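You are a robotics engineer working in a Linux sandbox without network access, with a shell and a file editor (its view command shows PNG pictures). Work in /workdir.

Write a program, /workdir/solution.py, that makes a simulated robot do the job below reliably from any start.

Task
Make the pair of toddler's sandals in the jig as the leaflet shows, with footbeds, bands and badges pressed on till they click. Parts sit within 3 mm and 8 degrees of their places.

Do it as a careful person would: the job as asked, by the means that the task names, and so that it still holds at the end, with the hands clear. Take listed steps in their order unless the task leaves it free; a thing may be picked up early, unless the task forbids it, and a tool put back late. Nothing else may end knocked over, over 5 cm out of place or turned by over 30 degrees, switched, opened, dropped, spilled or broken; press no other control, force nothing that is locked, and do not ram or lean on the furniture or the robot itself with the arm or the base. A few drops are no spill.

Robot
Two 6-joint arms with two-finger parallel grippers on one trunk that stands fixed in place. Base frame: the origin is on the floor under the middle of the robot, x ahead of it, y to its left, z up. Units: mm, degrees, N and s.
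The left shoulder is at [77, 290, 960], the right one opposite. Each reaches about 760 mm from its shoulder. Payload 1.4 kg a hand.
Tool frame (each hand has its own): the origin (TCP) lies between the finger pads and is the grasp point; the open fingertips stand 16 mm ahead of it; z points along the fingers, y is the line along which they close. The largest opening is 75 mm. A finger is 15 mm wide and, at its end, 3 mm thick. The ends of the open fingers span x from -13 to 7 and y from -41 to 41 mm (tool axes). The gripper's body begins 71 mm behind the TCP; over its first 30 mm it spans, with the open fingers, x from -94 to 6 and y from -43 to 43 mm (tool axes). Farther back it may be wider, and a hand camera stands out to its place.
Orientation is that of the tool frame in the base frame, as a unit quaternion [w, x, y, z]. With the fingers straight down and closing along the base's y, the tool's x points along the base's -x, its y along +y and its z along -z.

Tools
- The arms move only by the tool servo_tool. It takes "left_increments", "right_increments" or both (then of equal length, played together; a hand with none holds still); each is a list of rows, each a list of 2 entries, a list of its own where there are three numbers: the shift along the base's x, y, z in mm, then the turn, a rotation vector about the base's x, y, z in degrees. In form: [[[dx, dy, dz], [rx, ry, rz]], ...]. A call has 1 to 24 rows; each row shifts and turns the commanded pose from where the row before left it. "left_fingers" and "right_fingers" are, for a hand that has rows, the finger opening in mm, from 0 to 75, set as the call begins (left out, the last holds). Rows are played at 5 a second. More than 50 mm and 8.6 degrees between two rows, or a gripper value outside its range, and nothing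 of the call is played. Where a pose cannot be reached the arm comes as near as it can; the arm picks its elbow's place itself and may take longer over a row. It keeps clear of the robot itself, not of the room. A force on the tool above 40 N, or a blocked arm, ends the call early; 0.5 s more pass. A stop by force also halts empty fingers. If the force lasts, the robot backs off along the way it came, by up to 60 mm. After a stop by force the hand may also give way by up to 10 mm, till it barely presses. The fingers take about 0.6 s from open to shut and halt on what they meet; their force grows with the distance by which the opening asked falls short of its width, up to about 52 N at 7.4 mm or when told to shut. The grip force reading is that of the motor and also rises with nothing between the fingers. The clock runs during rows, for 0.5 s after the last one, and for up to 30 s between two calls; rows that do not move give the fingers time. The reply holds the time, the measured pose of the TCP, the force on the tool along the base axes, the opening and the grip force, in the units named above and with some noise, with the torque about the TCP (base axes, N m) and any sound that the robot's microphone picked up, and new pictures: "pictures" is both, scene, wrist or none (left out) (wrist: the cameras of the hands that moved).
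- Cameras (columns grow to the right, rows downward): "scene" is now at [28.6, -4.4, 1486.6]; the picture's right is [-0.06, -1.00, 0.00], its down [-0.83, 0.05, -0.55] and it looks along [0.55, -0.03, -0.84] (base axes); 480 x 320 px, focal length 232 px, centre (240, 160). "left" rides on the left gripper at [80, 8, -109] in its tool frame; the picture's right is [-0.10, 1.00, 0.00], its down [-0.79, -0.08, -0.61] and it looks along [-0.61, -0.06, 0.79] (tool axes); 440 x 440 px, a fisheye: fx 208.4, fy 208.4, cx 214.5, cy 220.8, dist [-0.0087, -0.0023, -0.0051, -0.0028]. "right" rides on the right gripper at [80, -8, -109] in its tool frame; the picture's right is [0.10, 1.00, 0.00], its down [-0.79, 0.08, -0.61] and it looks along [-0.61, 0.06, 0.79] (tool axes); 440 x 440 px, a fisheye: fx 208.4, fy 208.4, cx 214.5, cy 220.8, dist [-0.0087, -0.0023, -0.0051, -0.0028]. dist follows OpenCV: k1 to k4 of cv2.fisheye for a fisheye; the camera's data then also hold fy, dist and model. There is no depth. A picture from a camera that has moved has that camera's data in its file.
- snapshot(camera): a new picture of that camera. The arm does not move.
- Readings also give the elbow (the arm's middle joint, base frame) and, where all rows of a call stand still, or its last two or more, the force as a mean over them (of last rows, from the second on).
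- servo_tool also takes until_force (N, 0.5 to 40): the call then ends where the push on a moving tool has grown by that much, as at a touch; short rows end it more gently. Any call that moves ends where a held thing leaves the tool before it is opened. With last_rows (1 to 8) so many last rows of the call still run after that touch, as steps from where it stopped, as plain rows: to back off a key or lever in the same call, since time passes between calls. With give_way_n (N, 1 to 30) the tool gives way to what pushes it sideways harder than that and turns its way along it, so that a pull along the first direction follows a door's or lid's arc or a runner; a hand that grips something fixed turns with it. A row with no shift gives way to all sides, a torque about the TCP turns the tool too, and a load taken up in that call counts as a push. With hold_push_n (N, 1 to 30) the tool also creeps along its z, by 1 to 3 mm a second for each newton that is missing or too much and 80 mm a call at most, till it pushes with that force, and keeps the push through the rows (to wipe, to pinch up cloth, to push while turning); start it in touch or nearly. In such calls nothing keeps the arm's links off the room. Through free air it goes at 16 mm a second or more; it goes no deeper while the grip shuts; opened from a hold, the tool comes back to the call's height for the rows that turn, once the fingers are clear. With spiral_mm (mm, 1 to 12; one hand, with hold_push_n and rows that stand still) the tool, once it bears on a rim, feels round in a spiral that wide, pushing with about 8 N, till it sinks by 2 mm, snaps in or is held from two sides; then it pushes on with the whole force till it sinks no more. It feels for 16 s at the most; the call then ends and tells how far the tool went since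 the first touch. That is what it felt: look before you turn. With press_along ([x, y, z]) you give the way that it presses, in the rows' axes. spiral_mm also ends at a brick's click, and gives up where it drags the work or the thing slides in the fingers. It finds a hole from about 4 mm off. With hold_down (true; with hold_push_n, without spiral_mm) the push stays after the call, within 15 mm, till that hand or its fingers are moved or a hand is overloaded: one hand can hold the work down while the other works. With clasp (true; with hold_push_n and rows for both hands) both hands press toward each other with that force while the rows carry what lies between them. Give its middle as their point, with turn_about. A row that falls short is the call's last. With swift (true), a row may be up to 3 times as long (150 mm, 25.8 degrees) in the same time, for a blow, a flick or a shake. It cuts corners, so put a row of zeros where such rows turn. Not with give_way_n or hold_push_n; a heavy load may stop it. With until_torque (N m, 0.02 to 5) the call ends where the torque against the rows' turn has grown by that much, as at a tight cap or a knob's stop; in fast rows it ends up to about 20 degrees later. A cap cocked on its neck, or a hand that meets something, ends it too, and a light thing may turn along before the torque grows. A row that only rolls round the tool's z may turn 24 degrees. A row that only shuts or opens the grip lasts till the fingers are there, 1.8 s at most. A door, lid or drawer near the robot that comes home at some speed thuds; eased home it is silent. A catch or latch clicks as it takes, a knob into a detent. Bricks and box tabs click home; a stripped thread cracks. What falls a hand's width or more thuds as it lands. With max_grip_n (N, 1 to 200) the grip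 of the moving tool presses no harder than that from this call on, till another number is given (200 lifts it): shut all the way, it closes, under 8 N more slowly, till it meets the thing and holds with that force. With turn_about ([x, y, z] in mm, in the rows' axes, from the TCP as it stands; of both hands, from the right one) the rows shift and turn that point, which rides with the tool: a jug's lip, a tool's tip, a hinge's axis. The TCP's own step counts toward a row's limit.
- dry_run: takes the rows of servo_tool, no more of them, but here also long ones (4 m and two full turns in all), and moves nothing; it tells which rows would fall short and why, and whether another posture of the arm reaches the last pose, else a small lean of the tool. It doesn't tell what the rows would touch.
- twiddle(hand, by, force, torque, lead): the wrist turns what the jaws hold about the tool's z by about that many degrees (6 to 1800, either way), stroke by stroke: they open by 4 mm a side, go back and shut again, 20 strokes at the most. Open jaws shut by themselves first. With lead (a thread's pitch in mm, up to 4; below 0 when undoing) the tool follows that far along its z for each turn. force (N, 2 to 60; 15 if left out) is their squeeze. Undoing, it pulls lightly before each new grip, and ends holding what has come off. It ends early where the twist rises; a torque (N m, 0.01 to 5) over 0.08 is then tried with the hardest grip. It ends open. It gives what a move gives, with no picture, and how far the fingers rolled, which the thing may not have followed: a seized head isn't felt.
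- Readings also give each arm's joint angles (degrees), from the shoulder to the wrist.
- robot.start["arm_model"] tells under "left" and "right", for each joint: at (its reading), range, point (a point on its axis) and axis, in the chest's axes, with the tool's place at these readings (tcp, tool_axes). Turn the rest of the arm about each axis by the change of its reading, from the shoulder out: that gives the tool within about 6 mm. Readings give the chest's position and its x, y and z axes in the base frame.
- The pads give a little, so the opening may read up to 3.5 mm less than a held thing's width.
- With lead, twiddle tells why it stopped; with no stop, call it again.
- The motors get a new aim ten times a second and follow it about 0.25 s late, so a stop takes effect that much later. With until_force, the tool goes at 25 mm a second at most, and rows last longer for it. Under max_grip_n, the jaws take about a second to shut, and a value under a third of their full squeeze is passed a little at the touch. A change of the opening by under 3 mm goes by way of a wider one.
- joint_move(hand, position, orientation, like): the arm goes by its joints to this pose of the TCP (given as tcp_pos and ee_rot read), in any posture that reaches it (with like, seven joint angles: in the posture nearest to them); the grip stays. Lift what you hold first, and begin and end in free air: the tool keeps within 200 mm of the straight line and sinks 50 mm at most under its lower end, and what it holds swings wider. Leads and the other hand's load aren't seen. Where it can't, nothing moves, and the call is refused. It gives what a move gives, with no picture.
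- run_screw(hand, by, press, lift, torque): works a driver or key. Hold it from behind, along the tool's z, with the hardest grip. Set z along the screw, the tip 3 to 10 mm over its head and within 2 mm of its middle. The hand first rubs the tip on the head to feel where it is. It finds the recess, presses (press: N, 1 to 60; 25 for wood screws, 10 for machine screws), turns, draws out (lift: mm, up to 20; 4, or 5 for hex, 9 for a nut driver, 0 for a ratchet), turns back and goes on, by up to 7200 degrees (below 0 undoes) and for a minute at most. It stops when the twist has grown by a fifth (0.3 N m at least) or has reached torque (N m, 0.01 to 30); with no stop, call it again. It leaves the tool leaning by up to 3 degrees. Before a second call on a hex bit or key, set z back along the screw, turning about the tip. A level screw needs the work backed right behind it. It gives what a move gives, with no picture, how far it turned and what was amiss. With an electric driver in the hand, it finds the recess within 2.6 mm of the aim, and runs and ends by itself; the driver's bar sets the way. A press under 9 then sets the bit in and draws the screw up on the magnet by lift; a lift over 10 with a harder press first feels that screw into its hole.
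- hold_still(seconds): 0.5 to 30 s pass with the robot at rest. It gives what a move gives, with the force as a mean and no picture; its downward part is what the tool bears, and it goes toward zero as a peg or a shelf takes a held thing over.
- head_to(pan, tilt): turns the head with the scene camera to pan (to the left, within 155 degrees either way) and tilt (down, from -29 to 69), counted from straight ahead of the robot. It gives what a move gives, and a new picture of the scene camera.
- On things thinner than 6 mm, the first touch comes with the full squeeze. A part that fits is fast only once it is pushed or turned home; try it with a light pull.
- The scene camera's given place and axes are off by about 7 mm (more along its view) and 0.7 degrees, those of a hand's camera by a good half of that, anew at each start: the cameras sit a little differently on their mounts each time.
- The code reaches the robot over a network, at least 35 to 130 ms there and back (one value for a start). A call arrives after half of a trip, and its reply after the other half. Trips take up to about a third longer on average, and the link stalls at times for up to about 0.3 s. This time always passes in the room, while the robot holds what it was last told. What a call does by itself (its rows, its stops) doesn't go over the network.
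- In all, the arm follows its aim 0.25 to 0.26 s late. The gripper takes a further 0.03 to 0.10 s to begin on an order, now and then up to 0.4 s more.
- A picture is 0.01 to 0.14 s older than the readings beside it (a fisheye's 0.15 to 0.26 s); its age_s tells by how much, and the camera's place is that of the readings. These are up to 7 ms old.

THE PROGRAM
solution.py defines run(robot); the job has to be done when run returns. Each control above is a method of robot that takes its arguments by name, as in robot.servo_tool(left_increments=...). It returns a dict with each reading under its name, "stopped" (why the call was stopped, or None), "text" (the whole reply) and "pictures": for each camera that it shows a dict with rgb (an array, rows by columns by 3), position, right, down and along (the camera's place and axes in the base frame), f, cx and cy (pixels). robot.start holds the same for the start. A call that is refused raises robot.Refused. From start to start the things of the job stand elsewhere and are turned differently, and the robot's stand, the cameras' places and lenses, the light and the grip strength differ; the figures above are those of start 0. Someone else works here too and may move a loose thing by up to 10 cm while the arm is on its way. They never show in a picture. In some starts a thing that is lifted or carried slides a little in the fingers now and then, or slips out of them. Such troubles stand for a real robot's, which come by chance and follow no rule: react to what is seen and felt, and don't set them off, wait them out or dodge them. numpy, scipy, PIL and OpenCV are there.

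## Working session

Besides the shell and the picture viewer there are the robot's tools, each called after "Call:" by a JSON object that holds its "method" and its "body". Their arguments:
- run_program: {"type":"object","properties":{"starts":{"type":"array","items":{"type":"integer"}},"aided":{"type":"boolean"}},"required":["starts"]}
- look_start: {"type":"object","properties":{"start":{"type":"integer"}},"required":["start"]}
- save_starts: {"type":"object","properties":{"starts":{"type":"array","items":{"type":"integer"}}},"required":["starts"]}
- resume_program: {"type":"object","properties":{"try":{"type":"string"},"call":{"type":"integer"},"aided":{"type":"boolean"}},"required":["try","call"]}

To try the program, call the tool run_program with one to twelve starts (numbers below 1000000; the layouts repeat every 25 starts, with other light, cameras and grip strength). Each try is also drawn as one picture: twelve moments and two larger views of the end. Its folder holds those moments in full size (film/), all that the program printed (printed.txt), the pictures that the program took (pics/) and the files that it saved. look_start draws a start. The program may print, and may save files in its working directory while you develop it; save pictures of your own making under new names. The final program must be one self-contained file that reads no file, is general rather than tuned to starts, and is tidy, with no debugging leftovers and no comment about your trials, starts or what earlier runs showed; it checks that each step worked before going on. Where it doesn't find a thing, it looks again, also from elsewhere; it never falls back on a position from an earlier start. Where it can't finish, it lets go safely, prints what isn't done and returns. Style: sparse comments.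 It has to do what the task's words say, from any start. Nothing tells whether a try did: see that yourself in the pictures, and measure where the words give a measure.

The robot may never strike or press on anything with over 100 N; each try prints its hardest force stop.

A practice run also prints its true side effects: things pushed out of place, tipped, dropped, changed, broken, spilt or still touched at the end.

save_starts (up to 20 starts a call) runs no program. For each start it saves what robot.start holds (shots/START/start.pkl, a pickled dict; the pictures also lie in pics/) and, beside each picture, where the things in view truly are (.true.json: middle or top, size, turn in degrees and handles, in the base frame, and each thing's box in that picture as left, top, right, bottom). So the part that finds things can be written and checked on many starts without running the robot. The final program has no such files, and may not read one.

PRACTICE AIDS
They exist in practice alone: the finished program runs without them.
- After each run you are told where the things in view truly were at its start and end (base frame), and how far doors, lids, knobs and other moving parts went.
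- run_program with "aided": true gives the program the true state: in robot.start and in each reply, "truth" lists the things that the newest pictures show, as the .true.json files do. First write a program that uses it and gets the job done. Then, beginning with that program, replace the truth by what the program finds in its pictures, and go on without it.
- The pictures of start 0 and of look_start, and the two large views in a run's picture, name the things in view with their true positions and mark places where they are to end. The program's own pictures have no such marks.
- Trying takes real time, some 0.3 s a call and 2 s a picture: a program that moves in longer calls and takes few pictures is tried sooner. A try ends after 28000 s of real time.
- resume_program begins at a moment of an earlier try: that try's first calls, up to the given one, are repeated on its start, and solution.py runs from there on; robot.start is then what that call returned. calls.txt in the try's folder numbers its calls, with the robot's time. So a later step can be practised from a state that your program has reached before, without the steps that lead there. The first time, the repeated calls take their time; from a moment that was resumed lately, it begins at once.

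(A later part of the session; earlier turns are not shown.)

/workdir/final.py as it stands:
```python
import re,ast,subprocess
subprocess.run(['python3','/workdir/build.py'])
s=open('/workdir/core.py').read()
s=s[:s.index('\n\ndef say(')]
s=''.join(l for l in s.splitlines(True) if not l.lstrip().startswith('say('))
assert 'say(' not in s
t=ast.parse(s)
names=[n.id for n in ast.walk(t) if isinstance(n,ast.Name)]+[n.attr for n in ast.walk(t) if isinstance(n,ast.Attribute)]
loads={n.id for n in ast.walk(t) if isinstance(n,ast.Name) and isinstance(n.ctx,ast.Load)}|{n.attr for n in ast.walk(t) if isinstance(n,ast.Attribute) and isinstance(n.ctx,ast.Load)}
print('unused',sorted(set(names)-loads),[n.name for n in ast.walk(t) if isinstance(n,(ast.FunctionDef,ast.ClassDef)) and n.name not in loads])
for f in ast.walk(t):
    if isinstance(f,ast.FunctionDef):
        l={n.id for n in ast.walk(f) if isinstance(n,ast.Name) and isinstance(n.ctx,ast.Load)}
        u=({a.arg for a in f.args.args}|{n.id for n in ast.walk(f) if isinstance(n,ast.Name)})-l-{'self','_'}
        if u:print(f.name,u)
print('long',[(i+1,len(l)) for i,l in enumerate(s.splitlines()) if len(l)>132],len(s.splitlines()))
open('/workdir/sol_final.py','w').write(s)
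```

```bash
cd /workdir && python3 final.py && cp sol_final.py solution.py && python3 -c "import solution" && rm -f resume.txt.bak; cat src/h_work.py
```

```text
unused ['_'] ['run']
long [(1169, 135)] 2052
# ---------------------------------------------------------------- the work

HOVER = 22.0
IN_HAND = (0.6, 0.25, 0.6, 0.5, 0.6, 0.5)
SLIDE = (2.5, 0.3, 2.5, 0.5, 4, 0.5)
SEATED = (0.5, 0.5, 0.4, 0.2, 0.2, 0.5)
PECKS = (0, 0, -1.6, 1.6, -3.2, 3.2)
ATTEMPTS = 24


class Worker(Planner):
    """Picks the pieces, sets them in their places and presses them home."""

    def clicks(self):
        return sum(arm.clicks for arm in self.arms)

    def approach(self, arm, piece, G, height, width):
        """Bring the hand over a loose piece and look that it is still there."""
        T = piece.pose() @ G
        self.use(arm)
        self.go(arm, lifted(T, height), width=width)
        view = arm.snapshot()
        self.check_place(arm, view, piece)
        self.notice(arm, view)
        if self.cost(arm, piece.pose() @ G, width, self.around(piece), 1) == np.inf:
            raise Trouble(f'the {piece.name} needs another grasp')

    def check_place(self, arm, view, piece):
        before = piece.pose()
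        self.confirm(arm, view, piece)
        # Of the poses that look alike, keep the one that the grasp was chosen for.
        piece.base = piece.base @ min(piece.shape.twins(), key=lambda twin: size(gap(before, piece.pose() @ twin)[3:]))
        moved = gap(before, piece.pose())
        if size(moved[:3]) > 20 or size(moved[3:]) > 20:
            raise Trouble(f'the {piece.name} has been moved')

    def pick(self, piece, arm, grasp):
        twin = self.cheapest(arm, piece, piece.pose(), grasp.T, grasp.opening, self.around(piece))[1]
        G = twin @ grasp.T
        above = put(piece.pose(), piece.shape.corners)[:, 2].max() - put(piece.pose() @ G, TIP_CORNERS)[:, 2].min()

        def sink(height):
            if arm.move(lifted(piece.pose() @ G, height), until_force=14):
                raise Trouble(f'the fingers met something beside the {piece.name}')

        self.approach(arm, piece, G, above + HOVER, grasp.opening)
        sink(above + 5)
        if piece.shape.small and piece.ground and grasp.lean < 47:
            # A picture tells little about how far off a small thing is, so the fingertips feel for the bench.
            if arm.feel_down(arm.tips() - piece.ground + 24):
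                say('touch', arm.tips() - piece.ground)
                if abs(arm.tips() - piece.ground) > 7:
                    raise Trouble(f'the fingers met something beside the {piece.name}')
                self.belief.measure(lambda x: arm.tips(x) - piece.ground, 0.35)
            self.check_place(arm, arm.snapshot(), piece)
        else:
            self.check_place(arm, arm.snapshot(), piece)
            arm.settle(lifted(piece.pose() @ G, above + 4), 1.2)
            sink(0)
        for tries_left in (3, 2, 1, 0):
            arm.settle(piece.pose() @ G, 0.9)
            arm.play([STILL], width=0)
            say('grip', arm.width, grasp.width, gap(arm.tool(), piece.pose() @ G))
            # The arm may creep on while the fingers close.
            if not tries_left or size(gap(arm.tool(), piece.pose() @ G)[:3]) < (2.4 if piece.shape.small else 3.2):
                break
            arm.play([STILL], width=grasp.opening)
        if not -5 < arm.width - grasp.width < grasp.excess:
            arm.play([STILL], width=grasp.opening)
            piece.lose()
            raise Trouble(f'the fingers missed the {piece.name}')
        # The pads centre the piece and square it up; it keeps its place along them.
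        off = gap(pose(PINCH), inv(arm.tool()) @ piece.pose() @ G @ pose(PINCH)) * (1, 0, 1, 0, 1, 0)
        piece.locate(nudge(pose(PINCH), off) @ pose(-PINCH) @ inv(twin @ grasp.squared), IN_HAND, arm)
        arm.held, arm.holding, arm.grasp, arm.gripped = piece, arm.width, grasp, piece.base
        arm.shift((0, 0, 22))
        self.check_hold(arm)

    def check_hold(self, arm):
        piece = arm.held
        if arm.emptied():
            piece.lose()
            arm.held = None
            raise Trouble(f'the {piece.name} slipped out')

    def watch(self, arm, reaches=(5, 4, 3, 2, 2)):
        """Look at the held piece and at the work under it."""
        self.check_hold(arm)
        view = arm.snapshot()
        if arm.held:
            self.refit(arm, view, arm.held, SLIDE)
        self.register(arm, view, reaches)
        return view

    def release(self, arm):
        piece = arm.held
        piece.locate(piece.pose(), (1.5, 1.5, 1.5, 2, 2, 2))
        arm.held = None
        arm.play([STILL], width=arm.width + 14)
        arm.shift((0, 0, put(piece.pose(), piece.shape.corners)[:, 2].max() + 16 - arm.tips()))

    def set_down(self, piece, spots):
        """Lay the held piece on the first of the spots that is free and within reach."""
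        arm = piece.holder
        for spot in spots:
            def cheapest():
                return self.cheapest(arm, piece, spot, inv(piece.local()), min(arm.width + 14, 75), self.things([piece]), 2)

            if cheapest()[0] == np.inf:
                continue
            where = spot @ cheapest()[1]
            self.go(arm, lifted(where, 25) @ inv(piece.local()))
            self.notice(arm, self.watch(arm))
            if self.space(piece.shape, where, self.things([piece])) > 5 and cheapest()[0] < np.inf:
                arm.move(lifted(where, 6) @ inv(piece.local()), until_force=14)
                self.check_hold(arm)
                arm.feel_down(32)
                self.release(arm)
                if arm.grasp.turning or piece.shape.floor:
                    return piece.lose()
                return self.sight(piece, at(*piece.pose()[:2, 3], TABLE, heading(piece.pose())))
        piece.locate(arm.gripped, IN_HAND, arm)
        raise Trouble(f'there is no free spot for the {piece.name}')

    def put_aside(self, arm):
        piece = arm.held
        turned = (self.righted(arm, piece, arm.grasp, station)[1] for station in self.stations(arm, piece))
        self.set_down(piece, turned if arm.grasp.turning else self.spots(piece))

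    def drag(self, piece, arm, T, way, end):
        G = inv(piece.pose()) @ T
        say('drag', piece.name, arm.name, way, end[:3, 3], heading(end), arm.joints(piece.pose() @ G)[0])
        self.approach(arm, piece, G, 34, 0)
        arm.move(lifted(piece.pose() @ G, 14), until_force=14)
        self.check_place(arm, arm.snapshot(), piece)
        arm.settle(lifted(piece.pose() @ G, 12), 1.6)
        # With the arm stretched out, friction swamps the force reading, so the fingers sink by a set way.
        arm.move(lifted(piece.pose() @ G, -2), pace=4)
        say('hooked', arm.force, arm.tips(), gap(arm.tool(), piece.pose() @ G))
        arm.shift(way - (0, 0, 1), pace=5, until_force=22)
        say('dragged', arm.force, arm.tips())
        arm.shift((0, 0, 35))
        piece.lose()
        piece.last_seen = put(end, piece.shape.middle)

    def insert(self, piece):
        arm, clicks = piece.holder, self.clicks()

        def watch(*reaches):
            self.watch(arm, *reaches)
            if piece.share < 0.45:
                raise Trouble(f'the {piece.name} sits badly in the fingers')

        def cheapest():
            cost, twin = self.cheapest(arm, piece, piece.goal(), inv(piece.local()), min(arm.width + 14, 75),
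                                       self.things(piece.stack()), 1)
            if cost == np.inf:
                raise Trouble(f'the {piece.name} cannot be put in as it is held')
            return twin

        def target(height):
            return lifted(piece.goal() @ twin, height) @ inv(piece.local())

        def proud():
            """How far its highest corner stands above where it belongs."""
            corners = piece.shape.corners
            return (put(piece.pose(), corners) - put(piece.goal() @ twin, corners))[:, 2].max()

        def entered(aim, allowed):
            self.check_hold(arm)
            say('   miss', gap(piece.goal() @ twin, piece.pose()), proud(), arm.force, self.clicks() - clicks, arm.tips() - piece.goal()[2, 3] - piece.entry)
            if not (piece.clicks or piece.shape.small):
                watch()
            off = gap(piece.goal(), piece.pose())[:2] - aim[:2]
            return self.clicks() > clicks or size(off) < 3.5 and proud() < np.clip(allowed, piece.entry - 4.5, piece.entry - 2.2)

        def peck(spiral):
            # A picture tells least along its line of sight, so that is where the piece is tried.
            ahead = unit((piece.centre() - arm.camera()[:3, 3]) * (1, 1, 0))
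            for k, offset in enumerate(PECKS):
                arm.unload()
                arm.settle(pose(ahead * offset) @ target(piece.entry + 3), 0.7, point=piece.local()[:3, 3])
                say('   near', offset, gap(piece.goal() @ twin, piece.pose()))
                arm.feel_down(proud() + 18, stray=2.5)
                if entered(ahead * offset, 2.8 + k):
                    return True
            if spiral:
                arm.settle(target(piece.entry + 2), 1.0, point=piece.local()[:3, 3])
                arm.push(9, [STILL], spiral_mm=4)
                return entered(STILL, np.inf)

        twin = cheapest()
        self.go(arm, target(piece.entry + HOVER))
        watch((9, 6, 4, 3, 2, 2))
        for spiral in (False, False, True):
            twin = cheapest()
            arm.move(target(piece.entry + 6), until_force=14)
            watch()
            shown = piece.support.share or 0
            if peck(spiral):
                for twist in (0, 2.5, -2.5)[:1 if piece.shape.small else 3]:
                    if piece.clicks and self.clicks() <= clicks:
                        arm.push(16, [np.array([0, 0, 0, 0, 0, twist * k / 3]) for k in (1, 1, 1, -1, -1, -1)])
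                        say('   pushed', gap(piece.goal() @ twin, piece.pose()), proud(), arm.force, self.clicks() - clicks)
                return self.release(arm)
            arm.unload()
            arm.shift((0, 0, piece.entry + 8))
            watch()
            if shown > 0.6 and (piece.support.share or 0) < 0.3:
                # It sticks in its support and has lifted that along.
                say('STUCK')
                arm.feel_down(piece.entry + 26)
                return self.release(arm)
        raise Trouble(f'the {piece.name} does not go in')

    def inspect(self, piece):
        """How far the piece's corners are seen to be from their places."""
        for part in piece.stack()[1:-1]:
            self.belief.loosen(part.cells, (0.4, 0.4, 0.1, 0, 0, 0.25))
        view = self.watch(self.busy)
        piece.locate(piece.goal(), SEATED)
        piece.ground = None
        self.refit(self.busy, view, piece, (2, 2, 2, 3, 3, 3 * bool(piece.shape.period)))
        say('inspect', piece.name, piece.share, piece.astray().max(), gap(piece.goal(), piece.pose()))
        return piece.astray() + (0 if piece.share > 0.5 else np.inf)

    def press(self, piece):
        """Push a piece home with the shut fingertips."""
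        clicks, things = self.clicks(), self.things(piece.stack())
        ways = sorted((self.pointing(put(piece.pose(), pad), things) for pad in piece.pads), key=lambda way: way[0])
        for arm, G in [(arm, inv(piece.pose()) @ T) for cost, arm, T in ways if cost < ways[0][0] + 2.5]:
            self.use(arm)
            self.go(arm, lifted(piece.pose() @ G, 20), width=0)
            self.watch(arm)
            arm.settle(lifted(piece.pose() @ G, 5), 1.0)
            arm.feel_down(28)
            for options in ({'force': 16}, {'force': 24}) if piece.clicks else ({'force': 6, 'spiral_mm': 2},):
                if self.clicks() == clicks:
                    arm.push(**options)
            say('pressed', piece.name, arm.joints(arm.tool())[0], arm.force, self.clicks() - clicks)
            arm.shift((0, 0, 40), width=0)
            arm.play([STILL], width=60)
            if self.clicks() > clicks or not piece.clicks:
                return

    def fasten(self, last):
        """Press the piece, and others if a catch came undone, till each that should have clicked has."""
        pieces = [p for p in self.pieces[::-1] if p.clicks and (p.done or p is last)]
        lodged = self.inspect(last).mean() < last.entry - 2.5
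        for piece in sorted(pieces, key=lambda p: p.side != last.side):
            if self.clicks() < len(pieces) and (lodged if piece is last else any(arm.popped for arm in self.arms)):
                self.press(piece)
                self.inspect(last)
        if self.clicks() < len(pieces):
            return False
        self.arms[0].clicks -= self.clicks() - len(pieces)
        for arm in self.arms:
            arm.popped = False
        if last.astray().max() > 2.5 or last.share < 0.5:
            last.locate(last.goal(), SEATED)
        return True

    def bed(self, piece):
        """See that a piece without a catch lies home."""
        off = self.inspect(piece).max()
        if 3 < off < 15 and not piece.shape.small:
            self.press(piece)
            off = self.inspect(piece).max()
        return off < 3

    def secure(self, piece):
        piece.done = self.fasten(piece) if piece.clicks else self.bed(piece)
        piece.support.covered = piece.done and piece.shape.colour == 'blue'
        return piece.done

    def fetch(self, piece):
        """Take the piece up, or make it easier to take."""
        for self.margin in (5, 2.5, 1.2):
            plan = self.plan(piece)
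            if self.margin == 5 and (not plan or len(self.failures) % 3 == 2):
                self.examine(piece)
                plan = self.plan(piece)
            plan = (piece, *plan) if plan else self.plan_room(piece)
            if plan:
                piece, arm, grasp, spot = plan
                say('plan', piece.name, arm.name, grasp.lean, grasp.width, self.margin, spot is not None and (spot[:3, 3], round(heading(spot)), round(tilt_of(spot))))
                self.pick(piece, arm, grasp)
                return spot is None or self.set_down(piece, [spot])
            stroke = self.plan_drag(piece)
            if stroke:
                return self.drag(piece, *stroke)
        raise Trouble(f'the {piece.name} is out of reach')

    def advance(self, piece):
        """Take the next step that brings the piece nearer to its place."""
        for arm in self.arms:
            if arm.held and not (arm.held is piece and piece.shape.floor and arm.grasp.final):
                self.put_aside(arm)
        if piece.base is None:
            self.find(piece)
            if piece.astray().max() < 5 and self.secure(piece):
                return
        if piece.holder or self.fetch(piece):
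            self.insert(piece)
            if not self.secure(piece):
                piece.lose()
                raise Trouble(f'the {piece.name} is not home')

    def recover(self):
        """Get the hands off the work."""
        for arm in self.arms:
            try:
                self.check_hold(arm)
                if arm.tips() < TABLE + 80:
                    arm.unload()
                    arm.shift((0, 0, 30))
            except Trouble as trouble:
                print(trouble)

    def persist(self, step, *details):
        """Take a step till it returns something true, getting clear after each trouble."""
        for _ in range(ATTEMPTS):
            try:
                if step(*details):
                    return
            except (Trouble, ValueError, StopIteration, cv2.error) as trouble:
                print(trouble)
                self.failures += [(arm, arm.tool()) for arm in self.arms if arm is self.busy]
                self.recover()
        raise Trouble('that step keeps failing')

    def fit(self, piece):
        self.persist(lambda: self.advance(piece) or piece.done)
        self.failures.clear()

    def prepare(self):
        steps = [functools.partial(self.park, arm) for arm in self.arms] + [self.find_jig]
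        steps += [functools.partial(step, arm) for step in (self.park, self.calibrate) for arm in self.arms[::-1]]
        for step in steps + [self.survey]:
            self.persist(lambda: step() or True)

    def finish(self):
        """Let go of whatever is still held and take both hands away."""
        self.recover()
        for arm in sorted(self.arms, key=lambda arm: arm is not self.busy):
            for step in (lambda: arm.held and self.put_aside(arm),
                         lambda: arm.held and arm.feel_down(arm.tips() - TABLE + 20),
                         lambda: arm.held and self.release(arm), lambda: self.park(arm)):
                try:
                    step()
                except Exception as trouble:
                    print(trouble)


def run(robot):
    worker = Worker(robot)
    try:
        worker.prepare()
        for piece in worker.pieces:
            worker.fit(piece)
    except Exception as trouble:
        print(trouble)
    worker.finish()
    left = [piece.name for piece in worker.pieces if not piece.done]
    print('Not fitted: ' + (', '.join(left) or 'everything') if left or not worker.pieces else 'Both sandals are made.')


def say(*words):
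    print(*(round(float(w), 2) if isinstance(w, float) else w for w in words))
```

Call:
{"method": "run_program", "body": {"starts": [330,331,332,333,334,335,336,337,338,339,340,341]}}

```text
start 330: the program ran to its end; ended at 838 s after 449 calls; force stops 0; side effects: none; picture: runs/040_start330/film.png
truly, at the start (base frame, mm): left sandal sole middle [735.0, 394.0, 752.0], turned 88.0 degrees; heel cushion middle [486.0, 382.0, 748.0], turned -8.0 degrees; squeaker middle [391.0, 232.0, 748.0], turned -13.0 degrees; light module middle [375.0, 400.0, 748.0], turned 103.0 degrees; right sandal sole middle [534.0, -196.0, 752.0], turned -87.0 degrees; heel cushion middle [364.0, -323.0, 748.0], turned 77.0 degrees; squeaker middle [368.0, -427.0, 748.0], turned -30.0 degrees; light module middle [336.0, -227.0, 748.0], turned -26.0 degrees; left sandal footbed middle [574.0, 271.0, 747.0], turned 96.0 degrees; orange low sandal band middle [376.0, 155.0, 763.0], turned 137.0 degrees; teal high sandal band middle [495.0, 160.0, 769.0], turned 115.0 degrees; yellow star badge middle [365.0, -31.0, 759.0], turned -90.0 degrees; right sandal footbed middle [600.0, -325.0, 747.0], turned -88.0 degrees; teal low sandal band middle [423.0, -446.0, 763.0], turned 110.0 degrees; orange high sandal band middle [573.0, -439.0, 769.0], turned -139.0 degrees; purple flower badge middle [365.0, 30.0, 759.0], turned -90.0 degrees
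truly, at the end (base frame, mm): left sandal sole middle [541.0, 62.0, 764.0], turned -90.0 degrees; right sandal sole middle [541.0, -62.0, 764.0], turned -90.0 degrees; left sandal footbed middle [541.0, 62.0, 777.0], turned -90.0 degrees; orange low sandal band middle [576.0, 62.0, 796.0], turned 90.0 degrees; teal high sandal band middle [532.0, 61.0, 802.0], turned 90.0 degrees; yellow star badge middle [532.0, 60.0, 832.0], turned -93.0 degrees; right sandal footbed middle [541.0, -62.0, 777.0], turned -90.0 degrees; teal low sandal band middle [575.0, -62.0, 796.0], turned 90.0 degrees; orange high sandal band middle [531.0, -62.0, 802.0], turned -89.0 degrees; sealer handle middle [380.0, -550.0, 751.0], turned -90.0 degrees; timer module middle [377.0, -650.0, 757.0], turned -90.0 degrees; clamp strip middle [540.0, -527.0, 753.0], turned 0.0 degrees; clamp strip middle [540.0, -575.0, 753.0], turned 0.0 degrees; glass cloth cover middle [540.0, -645.0, 749.0], turned 0.0 degrees
the right light module has been moved
Both sandals are made.

start 331: the program ran to its end; ended at 756 s after 418 calls; force stops 0; side effects: none; picture: runs/040_start331/film.png
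truly, at the start (base frame, mm): left sandal sole middle [559.0, 166.0, 752.0], turned -81.0 degrees; heel cushion middle [476.0, 296.0, 748.0], turned 12.0 degrees; squeaker middle [420.0, 361.0, 748.0], turned 44.0 degrees; light module middle [342.0, 392.0, 748.0], turned 52.0 degrees; right sandal sole middle [534.0, -437.0, 752.0], turned 78.0 degrees; heel cushion middle [613.0, -265.0, 748.0], turned -127.0 degrees; squeaker middle [493.0, -520.0, 748.0], turned 170.0 degrees; light module middle [380.0, -322.0, 748.0], turned 100.0 degrees; left sandal footbed middle [640.0, 301.0, 747.0], turned -77.0 degrees; orange low sandal band middle [345.0, 126.0, 763.0], turned 147.0 degrees; teal high sandal band middle [367.0, 205.0, 769.0], turned 53.0 degrees; yellow star badge middle [315.0, -81.0, 759.0], turned -90.0 degrees; right sandal footbed middle [495.0, -267.0, 747.0], turned -147.0 degrees; teal low sandal band middle [297.0, -407.0, 763.0], turned 100.0 degrees; orange high sandal band middle [307.0, -296.0, 769.0], turned 39.0 degrees; purple flower badge middle [315.0, -20.0, 759.0], turned -90.0 degrees
truly, at the end (base frame, mm): left sandal sole middle [491.0, 11.0, 764.0], turned -90.0 degrees; right sandal sole middle [491.0, -112.0, 764.0], turned -90.0 degrees; left sandal footbed middle [491.0, 11.0, 777.0], turned -90.0 degrees; orange low sandal band middle [526.0, 11.0, 796.0], turned 90.0 degrees; teal high sandal band middle [482.0, 11.0, 802.0], turned 90.0 degrees; yellow star badge middle [482.0, 10.0, 832.0], turned -87.0 degrees; right sandal footbed middle [491.0, -112.0, 777.0], turned -89.0 degrees; teal low sandal band middle [526.0, -112.0, 796.0], turned 91.0 degrees; orange high sandal band middle [482.0, -113.0, 802.0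], turned 91.0 degrees; purple flower badge middle [482.0, -113.0, 832.0], turned -87.0 degrees; sealer handle middle [330.0, -600.0, 751.0], turned -90.0 degrees; timer module middle [327.0, -700.0, 757.0], turned -90.0 degrees; clamp strip middle [490.0, -577.0, 753.0], turned 0.0 degrees; clamp strip middle [490.0, -625.0, 753.0], turned 0.0 degrees; glass cloth cover middle [490.0, -695.0, 749.0], turned 0.0 degrees
the left light module has been moved
Both sandals are made.

start 332: the program ran to its end; ended at 878 s after 479 calls; force stops 0; side effects: none; picture: runs/040_start332/film.png
truly, at the start (base frame, mm): left sandal sole middle [206.0, 135.0, 752.0], turned 8.0 degrees; heel cushion middle [255.0, 284.0, 748.0], turned -93.0 degrees; squeaker middle [416.0, 252.0, 748.0], turned -61.0 degrees; light module middle [344.0, 71.0, 748.0], turned -38.0 degrees; right sandal sole middle [345.0, -291.0, 752.0], turned 97.0 degrees; heel cushion middle [489.0, -499.0, 748.0], turned -88.0 degrees; squeaker middle [584.0, -438.0, 748.0], turned -9.0 degrees; light module middle [533.0, -353.0, 748.0], turned -83.0 degrees; left sandal footbed middle [388.0, 155.0, 747.0], turned 98.0 degrees; orange low sandal band middle [537.0, -57.0, 763.0], turned 83.0 degrees; teal high sandal band middle [240.0, 355.0, 769.0], turned 124.0 degrees; yellow star badge middle [215.0, -131.0, 759.0], turned -90.0 degrees; right sandal footbed middle [342.0, -428.0, 747.0], turned -84.0 degrees; teal low sandal band middle [223.0, -542.0, 763.0], turned 139.0 degrees; orange high sandal band middle [202.0, -267.0, 769.0], turned -59.0 degrees; purple flower badge middle [215.0, -70.0, 759.0], turned -90.0 degrees
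truly, at the end (base frame, mm): left sandal sole middle [392.0, -38.0, 764.0], turned -89.0 degrees; right sandal sole middle [391.0, -161.0, 764.0], turned -90.0 degrees; left sandal footbed middle [392.0, -38.0, 777.0], turned -89.0 degrees; orange low sandal band middle [426.0, -37.0, 796.0], turned 91.0 degrees; teal high sandal band middle [382.0, -38.0, 802.0], turned 90.0 degrees; yellow star badge middle [383.0, -39.0, 832.0], turned -17.0 degrees; right sandal footbed middle [391.0, -161.0, 777.0], turned -90.0 degrees; teal low sandal band middle [426.0, -162.0, 796.0], turned -90.0 degrees; orange high sandal band middle [382.0, -161.0, 802.0], turned -90.0 degrees; purple flower badge middle [382.0, -161.0, 832.0], turned -92.0 degrees; sealer handle middle [230.0, -650.0, 751.0], turned -90.0 degrees; clamp strip middle [390.0, -627.0, 753.0], turned 0.0 degrees; timer module middle [227.0, -750.0, 757.0], turned -90.0 degrees; clamp strip middle [390.0, -675.0, 753.0], turned 0.0 degrees; glass cloth cover middle [390.0, -745.0, 749.0], turned 0.0 degrees
the left star badge needs another grasp
Both sandals are made.

start 333: the program ran to its end; ended at 821 s after 463 calls; force stops 0; side effects: none; picture: runs/040_start333/film.png
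truly, at the start (base frame, mm): left sandal sole middle [532.0, 149.0, 752.0], turned -93.0 degrees; heel cushion middle [679.0, 67.0, 748.0], turned 138.0 degrees; squeaker middle [431.0, 276.0, 748.0], turned 59.0 degrees; light module middle [352.0, 311.0, 748.0], turned -22.0 degrees; right sandal sole middle [512.0, -229.0, 752.0], turned -89.0 degrees; heel cushion middle [387.0, -217.0, 748.0], turned 144.0 degrees; squeaker middle [341.0, -447.0, 748.0], turned -29.0 degrees; light module middle [508.0, -419.0, 748.0], turned 44.0 degrees; left sandal footbed middle [616.0, 279.0, 747.0], turned -115.0 degrees; orange low sandal band middle [392.0, 132.0, 763.0], turned -172.0 degrees; teal high sandal band middle [653.0, 409.0, 769.0], turned 66.0 degrees; yellow star badge middle [365.0, -81.0, 759.0], turned -90.0 degrees; right sandal footbed middle [569.0, -334.0, 747.0], turned 85.0 degrees; teal low sandal band middle [664.0, -512.0, 763.0], turned -178.0 degrees; orange high sandal band middle [409.0, -375.0, 769.0], turned -132.0 degrees; purple flower badge middle [365.0, -20.0, 759.0], turned -90.0 degrees
truly, at the end (base frame, mm): left sandal sole middle [542.0, 11.0, 764.0], turned -90.0 degrees; right sandal sole middle [542.0, -111.0, 764.0], turned -90.0 degrees; left sandal footbed middle [542.0, 11.0, 777.0], turned -90.0 degrees; orange low sandal band middle [576.0, 12.0, 796.0], turned -90.0 degrees; teal high sandal band middle [532.0, 11.0, 802.0], turned -91.0 degrees; right sandal footbed middle [542.0, -111.0, 777.0], turned -90.0 degrees; teal low sandal band middle [576.0, -112.0, 796.0], turned -90.0 degrees; orange high sandal band middle [532.0, -111.0, 802.0], turned -90.0 degrees; purple flower badge middle [532.0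, -111.0, 832.0], turned -90.0 degrees; sealer handle middle [380.0, -600.0, 751.0], turned -90.0 degrees; timer module middle [377.0, -700.0, 757.0], turned -90.0 degrees; clamp strip middle [540.0, -577.0, 753.0], turned 0.0 degrees; clamp strip middle [540.0, -625.0, 753.0], turned 0.0 degrees
Both sandals are made.

start 334: the program ran to its end; ended at 816 s after 426 calls; force stops 0; side effects: none; picture: runs/040_start334/film.png
truly, at the start (base frame, mm): left sandal sole middle [415.0, 137.0, 752.0], turned -94.0 degrees; heel cushion middle [246.0, 144.0, 748.0], turned 59.0 degrees; squeaker middle [297.0, -3.0, 748.0], turned 83.0 degrees; light module middle [285.0, 200.0, 748.0], turned 70.0 degrees; right sandal sole middle [415.0, -311.0, 752.0], turned 96.0 degrees; heel cushion middle [518.0, -520.0, 748.0], turned 138.0 degrees; squeaker middle [299.0, -248.0, 748.0], turned -153.0 degrees; light module middle [264.0, -197.0, 748.0], turned 156.0 degrees; left sandal footbed middle [620.0, 258.0, 747.0], turned -178.0 degrees; orange low sandal band middle [338.0, 324.0, 763.0], turned 104.0 degrees; teal high sandal band middle [419.0, 326.0, 769.0], turned 57.0 degrees; yellow star badge middle [265.0, -131.0, 759.0], turned -90.0 degrees; right sandal footbed middle [548.0, -438.0, 747.0], turned -93.0 degrees; teal low sandal band middle [241.0, -308.0, 763.0], turned 91.0 degrees; orange high sandal band middle [275.0, -432.0, 769.0], turned 138.0 degrees; purple flower badge middle [265.0, -70.0, 759.0], turned -90.0 degrees
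truly, at the end (base frame, mm): left sandal sole middle [441.0, -38.0, 764.0], turned -89.0 degrees; right sandal sole middle [441.0, -162.0, 764.0], turned -90.0 degrees; left sandal footbed middle [441.0, -38.0, 777.0], turned -89.0 degrees; orange low sandal band middle [475.0, -37.0, 796.0], turned 91.0 degrees; teal high sandal band middle [431.0, -38.0, 802.0], turned 91.0 degrees; yellow star badge middle [432.0, -39.0, 832.0], turned -86.0 degrees; right sandal footbed middle [441.0, -162.0, 777.0], turned -90.0 degrees; teal low sandal band middle [475.0, -162.0, 796.0], turned -90.0 degrees; orange high sandal band middle [431.0, -162.0, 802.0], turned 90.0 degrees; purple flower badge middle [431.0, -162.0, 832.0], turned -90.0 degrees; sealer handle middle [280.0, -650.0, 751.0], turned -90.0 degrees; clamp strip middle [440.0, -627.0, 753.0], turned 0.0 degrees; timer module middle [277.0, -750.0, 757.0], turned -90.0 degrees; clamp strip middle [440.0, -675.0, 753.0], turned 0.0 degrees; glass cloth cover middle [440.0, -745.0, 749.0], turned 0.0 degrees
Both sandals are made.

start 335: the program ran to its end; ended at 839 s after 490 calls; force stops 0; side effects: none; picture: runs/040_start335/film.png
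truly, at the start (base frame, mm): left sandal sole middle [444.0, 189.0, 752.0], turned 128.0 degrees; heel cushion middle [668.0, 391.0, 748.0], turned -151.0 degrees; squeaker middle [238.0, 163.0, 748.0], turned 78.0 degrees; light module middle [479.0, 413.0, 748.0], turned 55.0 degrees; right sandal sole middle [449.0, -226.0, 752.0], turned -105.0 degrees; heel cushion middle [294.0, -436.0, 748.0], turned -88.0 degrees; squeaker middle [255.0, -358.0, 748.0], turned 22.0 degrees; light module middle [310.0, -125.0, 748.0], turned 138.0 degrees; left sandal footbed middle [323.0, 404.0, 747.0], turned -83.0 degrees; orange low sandal band middle [311.0, 234.0, 763.0], turned -104.0 degrees; teal high sandal band middle [537.0, 358.0, 769.0], turned -113.0 degrees; yellow star badge middle [265.0, -31.0, 759.0], turned -90.0 degrees; right sandal footbed middle [672.0, -364.0, 747.0], turned -11.0 degrees; teal low sandal band middle [291.0, -260.0, 763.0], turned 135.0 degrees; orange high sandal band middle [372.0, -385.0, 769.0], turned -131.0 degrees; purple flower badge middle [265.0, 30.0, 759.0], turned -90.0 degrees
truly, at the end (base frame, mm): left sandal sole middle [441.0, 61.0, 764.0], turned -90.0 degrees; right sandal sole middle [441.0, -61.0, 764.0], turned -90.0 degrees; left sandal footbed middle [441.0, 61.0, 777.0], turned -90.0 degrees; orange low sandal band middle [475.0, 62.0, 796.0], turned -90.0 degrees; teal high sandal band middle [431.0, 61.0, 802.0], turned -90.0 degrees; yellow star badge middle [432.0, 60.0, 832.0], turned -87.0 degrees; right sandal footbed middle [441.0, -61.0, 777.0], turned -90.0 degrees; teal low sandal band middle [476.0, -61.0, 796.0], turned 90.0 degrees; orange high sandal band middle [432.0, -61.0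, 802.0], turned -89.0 degrees; purple flower badge middle [432.0, -61.0, 832.0], turned -88.0 degrees; sealer handle middle [280.0, -550.0, 751.0], turned -90.0 degrees; timer module middle [277.0, -650.0, 757.0], turned -90.0 degrees; clamp strip middle [440.0, -527.0, 753.0], turned 0.0 degrees; clamp strip middle [440.0, -575.0, 753.0], turned 0.0 degrees; glass cloth cover middle [440.0, -645.0, 749.0], turned 0.0 degrees
Both sandals are made.

start 336: the program ran to its end; ended at 906 s after 486 calls; force stops 0; side effects: none; picture: runs/040_start336/film.png
truly, at the start (base frame, mm): left sandal sole middle [577.0, 197.0, 752.0], turned 88.0 degrees; heel cushion middle [348.0, 77.0, 748.0], turned 175.0 degrees; squeaker middle [489.0, 404.0, 748.0], turned -141.0 degrees; light module middle [560.0, 447.0, 748.0], turned -83.0 degrees; right sandal sole middle [432.0, -189.0, 752.0], turned 103.0 degrees; heel cushion middle [417.0, -465.0, 748.0], turned -42.0 degrees; squeaker middle [553.0, -392.0, 748.0], turned -96.0 degrees; light module middle [731.0, -330.0, 748.0], turned 90.0 degrees; left sandal footbed middle [515.0, 315.0, 747.0], turned -88.0 degrees; orange low sandal band middle [349.0, 383.0, 763.0], turned -159.0 degrees; teal high sandal band middle [418.0, 201.0, 769.0], turned -67.0 degrees; yellow star badge middle [365.0, -31.0, 759.0], turned -90.0 degrees; right sandal footbed middle [533.0, -304.0, 747.0], turned -91.0 degrees; teal low sandal band middle [326.0, -329.0, 763.0], turned 81.0 degrees; orange high sandal band middle [718.0, -391.0, 769.0], turned -156.0 degrees; purple flower badge middle [365.0, 30.0, 759.0], turned -90.0 degrees
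truly, at the end (base frame, mm): left sandal sole middle [542.0, 61.0, 764.0], turned -90.0 degrees; right sandal sole middle [542.0, -62.0, 764.0], turned -90.0 degrees; left sandal footbed middle [542.0, 61.0, 777.0], turned -90.0 degrees; orange low sandal band middle [577.0, 61.0, 796.0], turned 90.0 degrees; teal high sandal band middle [533.0, 61.0, 802.0], turned -90.0 degrees; yellow star badge middle [533.0, 60.0, 832.0], turned -91.0 degrees; right sandal footbed middle [542.0, -62.0, 777.0], turned -89.0 degrees; teal low sandal band middle [577.0, -62.0, 796.0], turned 91.0 degrees; orange high sandal band middle [533.0, -63.0, 802.0], turned -89.0 degrees; purple flower badge middle [533.0, -63.0, 832.0], turned -89.0 degrees; sealer handle middle [380.0, -550.0, 751.0], turned -90.0 degrees; timer module middle [377.0, -650.0, 757.0], turned -90.0 degrees; clamp strip middle [540.0, -527.0, 753.0], turned 0.0 degrees; clamp strip middle [540.0, -575.0, 753.0], turned 0.0 degrees
the right light module is not home
Both sandals are made.

start 337: the program ran to its end; ended at 726 s after 406 calls; force stops 0; side effects: none; picture: runs/040_start337/film.png
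truly, at the start (base frame, mm): left sandal sole middle [515.0, 138.0, 752.0], turned -92.0 degrees; heel cushion middle [646.0, 335.0, 748.0], turned 46.0 degrees; squeaker middle [317.0, 369.0, 748.0], turned 131.0 degrees; light module middle [654.0, 282.0, 748.0], turned -42.0 degrees; right sandal sole middle [468.0, -253.0, 752.0], turned 86.0 degrees; heel cushion middle [588.0, -478.0, 748.0], turned 38.0 degrees; squeaker middle [562.0, -433.0, 748.0], turned -156.0 degrees; light module middle [606.0, -283.0, 748.0], turned 29.0 degrees; left sandal footbed middle [464.0, 284.0, 747.0], turned -95.0 degrees; orange low sandal band middle [300.0, 248.0, 763.0], turned -128.0 degrees; teal high sandal band middle [536.0, 384.0, 769.0], turned 108.0 degrees; yellow star badge middle [315.0, -81.0, 759.0], turned -90.0 degrees; right sandal footbed middle [511.0, -353.0, 747.0], turned -90.0 degrees; teal low sandal band middle [314.0, -200.0, 763.0], turned 48.0 degrees; orange high sandal band middle [307.0, -357.0, 769.0], turned -35.0 degrees; purple flower badge middle [315.0, -20.0, 759.0], turned -90.0 degrees
truly, at the end (base frame, mm): left sandal sole middle [491.0, 12.0, 764.0], turned -90.0 degrees; right sandal sole middle [491.0, -111.0, 764.0], turned -90.0 degrees; left sandal footbed middle [491.0, 12.0, 777.0], turned -90.0 degrees; orange low sandal band middle [526.0, 12.0, 796.0], turned -90.0 degrees; teal high sandal band middle [482.0, 12.0, 802.0], turned 89.0 degrees; yellow star badge middle [482.0, 11.0, 832.0], turned -91.0 degrees; right sandal footbed middle [491.0, -111.0, 777.0], turned -90.0 degrees; teal low sandal band middle [526.0, -111.0, 796.0], turned 90.0 degrees; orange high sandal band middle [482.0, -111.0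, 802.0], turned -90.0 degrees; purple flower badge middle [482.0, -111.0, 832.0], turned -90.0 degrees; sealer handle middle [330.0, -600.0, 751.0], turned -90.0 degrees; timer module middle [327.0, -700.0, 757.0], turned -90.0 degrees; clamp strip middle [490.0, -577.0, 753.0], turned 0.0 degrees; clamp strip middle [490.0, -625.0, 753.0], turned 0.0 degrees; glass cloth cover middle [490.0, -695.0, 749.0], turned 0.0 degrees
Both sandals are made.

start 338: the program ran to its end; ended at 750 s after 418 calls; force stops 0; side effects: none; picture: runs/040_start338/film.png
truly, at the start (base frame, mm): left sandal sole middle [571.0, 123.0, 752.0], turned 84.0 degrees; heel cushion middle [407.0, 327.0, 748.0], turned 106.0 degrees; squeaker middle [425.0, 405.0, 748.0], turned -37.0 degrees; light module middle [302.0, 322.0, 748.0], turned -80.0 degrees; right sandal sole middle [560.0, -213.0, 752.0], turned -85.0 degrees; heel cushion middle [418.0, -411.0, 748.0], turned -23.0 degrees; squeaker middle [478.0, -407.0, 748.0], turned 33.0 degrees; light module middle [366.0, -414.0, 748.0], turned 32.0 degrees; left sandal footbed middle [574.0, 266.0, 747.0], turned -73.0 degrees; orange low sandal band middle [523.0, 375.0, 763.0], turned 164.0 degrees; teal high sandal band middle [275.0, 390.0, 769.0], turned -96.0 degrees; yellow star badge middle [315.0, -81.0, 759.0], turned -90.0 degrees; right sandal footbed middle [539.0, -325.0, 747.0], turned -84.0 degrees; teal low sandal band middle [301.0, -223.0, 763.0], turned -4.0 degrees; orange high sandal band middle [381.0, -334.0, 769.0], turned 66.0 degrees; purple flower badge middle [315.0, -20.0, 759.0], turned -90.0 degrees
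truly, at the end (base frame, mm): left sandal sole middle [492.0, 11.0, 764.0], turned -90.0 degrees; right sandal sole middle [492.0, -113.0, 764.0], turned -90.0 degrees; left sandal footbed middle [492.0, 11.0, 777.0], turned -90.0 degrees; orange low sandal band middle [527.0, 11.0, 796.0], turned 90.0 degrees; teal high sandal band middle [483.0, 11.0, 802.0], turned -91.0 degrees; right sandal footbed middle [492.0, -113.0, 777.0], turned -89.0 degrees; teal low sandal band middle [527.0, -112.0, 796.0], turned -89.0 degrees; orange high sandal band middle [483.0, -113.0, 802.0], turned 91.0 degrees; purple flower badge middle [483.0, -113.0, 832.0], turned -87.0 degrees; sealer handle middle [330.0, -600.0, 751.0], turned -90.0 degrees; timer module middle [327.0, -700.0, 757.0], turned -90.0 degrees; clamp strip middle [490.0, -577.0, 753.0], turned 0.0 degrees; clamp strip middle [490.0, -625.0, 753.0], turned 0.0 degrees; glass cloth cover middle [490.0, -695.0, 749.0], turned 0.0 degrees
Both sandals are made.

start 339: the program ran to its end; ended at 773 s after 432 calls; force stops 0; side effects: none; picture: runs/040_start339/film.png
truly, at the start (base frame, mm): left sandal sole middle [505.0, 72.0, 752.0], turned 109.0 degrees; heel cushion middle [453.0, 385.0, 748.0], turned 173.0 degrees; squeaker middle [600.0, 164.0, 748.0], turned 16.0 degrees; light module middle [264.0, 7.0, 748.0], turned -155.0 degrees; right sandal sole middle [493.0, -298.0, 752.0], turned 95.0 degrees; heel cushion middle [344.0, -415.0, 748.0], turned 113.0 degrees; squeaker middle [237.0, -294.0, 748.0], turned 115.0 degrees; light module middle [357.0, -300.0, 748.0], turned -86.0 degrees; left sandal footbed middle [432.0, 235.0, 747.0], turned -73.0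 degrees; orange low sandal band middle [297.0, 163.0, 763.0], turned -71.0 degrees; teal high sandal band middle [272.0, 269.0, 769.0], turned -108.0 degrees; yellow star badge middle [265.0, -131.0, 759.0], turned -90.0 degrees; right sandal footbed middle [523.0, -412.0, 747.0], turned -89.0 degrees; teal low sandal band middle [259.0, -446.0, 763.0], turned 47.0 degrees; orange high sandal band middle [487.0, -524.0, 769.0], turned 74.0 degrees; purple flower badge middle [265.0, -70.0, 759.0], turned -90.0 degrees
truly, at the end (base frame, mm): left sandal sole middle [442.0, -38.0, 764.0], turned -89.0 degrees; right sandal sole middle [442.0, -162.0, 764.0], turned -90.0 degrees; left sandal footbed middle [442.0, -38.0, 777.0], turned -89.0 degrees; orange low sandal band middle [476.0, -37.0, 796.0], turned -89.0 degrees; teal high sandal band middle [432.0, -38.0, 802.0], turned -89.0 degrees; yellow star badge middle [432.0, -39.0, 832.0], turned -89.0 degrees; right sandal footbed middle [442.0, -162.0, 777.0], turned -90.0 degrees; teal low sandal band middle [477.0, -162.0, 796.0], turned 90.0 degrees; orange high sandal band middle [433.0, -162.0, 802.0], turned 90.0 degrees; purple flower badge middle [433.0, -162.0, 832.0], turned -88.0 degrees; sealer handle middle [280.0, -650.0, 751.0], turned -90.0 degrees; clamp strip middle [440.0, -627.0, 753.0], turned 0.0 degrees; timer module middle [277.0, -750.0, 757.0], turned -90.0 degrees; clamp strip middle [440.0, -675.0, 753.0], turned 0.0 degrees; glass cloth cover middle [440.0, -745.0, 749.0], turned 0.0 degrees
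Both sandals are made.

start 340: the program ran to its end; ended at 714 s after 400 calls; force stops 0; side effects: none; picture: runs/040_start340/film.png
truly, at the start (base frame, mm): left sandal sole middle [362.0, 263.0, 752.0], turned -175.0 degrees; heel cushion middle [516.0, 386.0, 748.0], turned 33.0 degrees; light module middle [536.0, 183.0, 748.0], turned -16.0 degrees; right sandal sole middle [444.0, -251.0, 752.0], turned -86.0 degrees; heel cushion middle [408.0, -473.0, 748.0], turned -129.0 degrees; squeaker middle [323.0, -178.0, 748.0], turned -162.0 degrees; light module middle [588.0, -244.0, 748.0], turned -117.0 degrees; left sandal footbed middle [523.0, 265.0, 747.0], turned -91.0 degrees; orange low sandal band middle [458.0, 100.0, 763.0], turned -37.0 degrees; teal high sandal band middle [273.0, 137.0, 769.0], turned -70.0 degrees; yellow star badge middle [315.0, -81.0, 759.0], turned -90.0 degrees; right sandal footbed middle [511.0, -353.0, 747.0], turned -90.0 degrees; teal low sandal band middle [302.0, -351.0, 763.0], turned 76.0 degrees; orange high sandal band middle [584.0, -455.0, 769.0], turned 18.0 degrees; purple flower badge middle [315.0, -20.0, 759.0], turned -90.0 degrees
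truly, at the end (base frame, mm): left sandal sole middle [492.0, 12.0, 764.0], turned -90.0 degrees; right sandal sole middle [491.0, -112.0, 764.0], turned -90.0 degrees; left sandal footbed middle [492.0, 12.0, 777.0], turned -89.0 degrees; orange low sandal band middle [526.0, 12.0, 796.0], turned -90.0 degrees; teal high sandal band middle [482.0, 12.0, 802.0], turned -90.0 degrees; yellow star badge middle [482.0, 11.0, 832.0], turned -90.0 degrees; right sandal footbed middle [491.0, -112.0, 777.0], turned -90.0 degrees; teal low sandal band middle [525.0, -112.0, 796.0], turned 90.0 degrees; orange high sandal band middle [481.0, -112.0, 802.0], turned 90.0 degrees; purple flower badge middle [481.0, -112.0, 832.0], turned -91.0 degrees; sealer handle middle [330.0, -600.0, 751.0], turned -90.0 degrees; timer module middle [327.0, -700.0, 757.0], turned -90.0 degrees; clamp strip middle [490.0, -577.0, 753.0], turned 0.0 degrees; clamp strip middle [490.0, -625.0, 753.0], turned 0.0 degrees; glass cloth cover middle [490.0, -695.0, 749.0], turned 0.0 degrees
Both sandals are made.

start 341: the program ran to its end; ended at 920 s after 486 calls; force stops 0; side effects: none; picture: runs/040_start341/film.png
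truly, at the start (base frame, mm): left sandal sole middle [231.0, 72.0, 752.0], turned 179.0 degrees; heel cushion middle [257.0, 284.0, 748.0], turned -3.0 degrees; squeaker middle [305.0, 33.0, 748.0], turned -76.0 degrees; light module middle [637.0, 185.0, 748.0], turned 121.0 degrees; right sandal sole middle [458.0, -286.0, 752.0], turned -88.0 degrees; heel cushion middle [554.0, -534.0, 748.0], turned -64.0 degrees; squeaker middle [329.0, -426.0, 748.0], turned -21.0 degrees; light module middle [312.0, -259.0, 748.0], turned 4.0 degrees; left sandal footbed middle [502.0, 197.0, 747.0], turned -98.0 degrees; orange low sandal band middle [524.0, 83.0, 763.0], turned 41.0 degrees; teal high sandal band middle [291.0, 218.0, 769.0], turned 8.0 degrees; yellow star badge middle [265.0, -131.0, 759.0], turned -90.0 degrees; right sandal footbed middle [493.0, -443.0, 747.0], turned -87.0 degrees; teal low sandal band middle [357.0, -534.0, 763.0], turned -79.0 degrees; orange high sandal band middle [254.0, -234.0, 769.0], turned 66.0 degrees; purple flower badge middle [265.0, -70.0, 759.0], turned -90.0 degrees
truly, at the end (base frame, mm): left sandal sole middle [441.0, -37.0, 764.0], turned -90.0 degrees; right sandal sole middle [442.0, -162.0, 764.0], turned -90.0 degrees; left sandal footbed middle [441.0, -37.0, 777.0], turned -90.0 degrees; orange low sandal band middle [476.0, -37.0, 796.0], turned 90.0 degrees; teal high sandal band middle [432.0, -38.0, 802.0], turned 90.0 degrees; yellow star badge middle [432.0, -39.0, 832.0], turned -87.0 degrees; right sandal footbed middle [442.0, -162.0, 777.0], turned -90.0 degrees; teal low sandal band middle [477.0, -162.0, 796.0], turned -90.0 degrees; orange high sandal band middle [433.0, -162.0,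 802.0], turned 90.0 degrees; purple flower badge middle [433.0, -162.0, 832.0], turned -88.0 degrees; sealer handle middle [280.0, -650.0, 751.0], turned -90.0 degrees; timer module middle [277.0, -750.0, 757.0], turned -90.0 degrees; clamp strip middle [440.0, -627.0, 753.0], turned 0.0 degrees; clamp strip middle [440.0, -675.0, 753.0], turned 0.0 degrees; glass cloth cover middle [440.0, -745.0, 749.0], turned 0.0 degrees
the right arm did not get to its goal: stopped in row 9 (right hand): the held thing left the tool; the commanded pose is now the measured one
the right sole slipped out
the left squeaker has been moved
the left arm did not get to its goal: stopped in row 16 (left hand): the held thing left the tool; the commanded pose is now the measured one
the left heel cushion slipped out
Both sandals are made.
```

```bash
cd /workdir; cp sol_final.py sol_final_040.py; ls runs/040_start330 runs/040_start330/film; ls runs/040_start330/pics | tail -8
```

```text
runs/040_start330:
calls.txt
film
film.png
pics
printed.txt
solution.py

runs/040_start330/film:
00_0s.png
01_27s.png
02_72s.png
03_109s.png
04_146s.png
05_203s.png
06_268s.png
07_338s.png
08_420s.png
09_530s.png
10_696s.png
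11_838s.png
478_right.json
478_right.png
485_right.json
485_right.png
487_right.json
487_right.png
492_right.json
492_right.png
```

View /workdir/runs/040_start330/film.png

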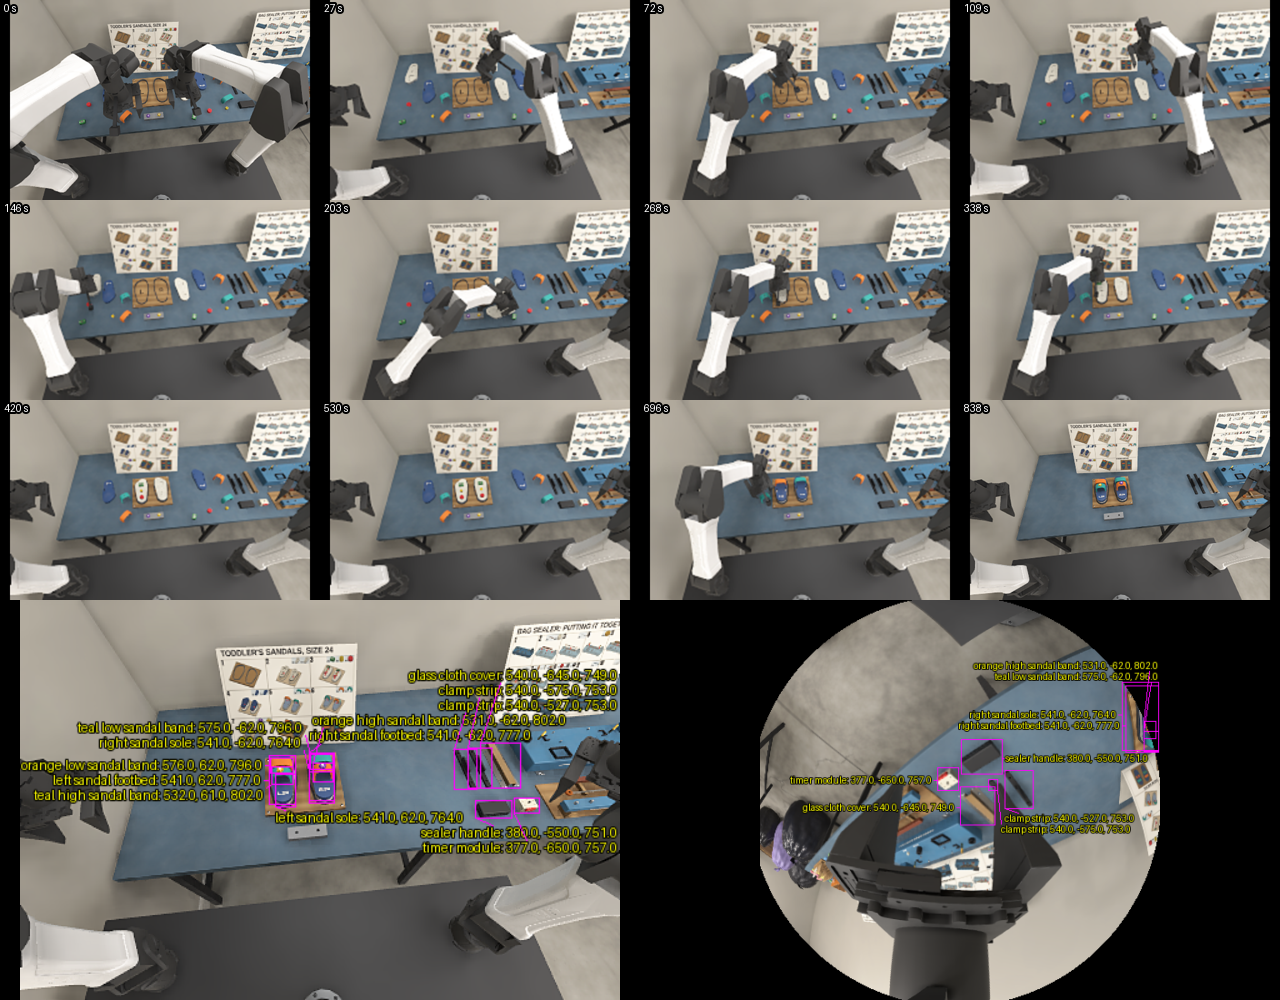

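```bash
cd /workdir && cat > last.py <<'E'
import sys,glob,cv2,numpy as np
run=sys.argv[1]
ims=[]
for s in sys.argv[2:]:
    fs=sorted(glob.glob(f'runs/{run}_start{s}/pics/*.png'))
    im=cv2.imread(fs[-1])[110:330,100:320]
    im=cv2.resize(im,None,fx=2,fy=2,interpolation=cv2.INTER_CUBIC)
    cv2.putText(im,s,(5,20),0,0.7,(0,255,255),2)
    e=cv2.imread(sorted(glob.glob(f'runs/{run}_start{s}/film/*.png'))[-1])
    h=cv2.cvtColor(e,cv2.COLOR_BGR2HSV)
    m=((h[...,0]>110)&(h[...,0]<125)&(h[...,1]>110)).astype(np.float32)
    m=cv2.blur(m,(41,31));y,x=np.unravel_index(m.argmax(),m.shape)
    k=e.shape[1]//480*44 or 44
    c=cv2.resize(e[max(y-k,0):y+k,max(x-k,0):x+k],(440,440),interpolation=cv2.INTER_CUBIC)
    ims.append(np.vstack([im,c]))
cv2.imwrite('v/a.png',np.hstack(ims))
E
python3 last.py 040 330 333 338 332; tail -5 runs/040_start330/calls.txt | cut -c1-300; cat runs/040_start330/printed.txt
```

```text
445 829.1 s servo_tool
446 830.2 s servo_tool
447 830.3 s snapshot
448 836.1 s servo_tool
449 837.5 s servo_tool
the right light module has been moved
Both sandals are made.
```

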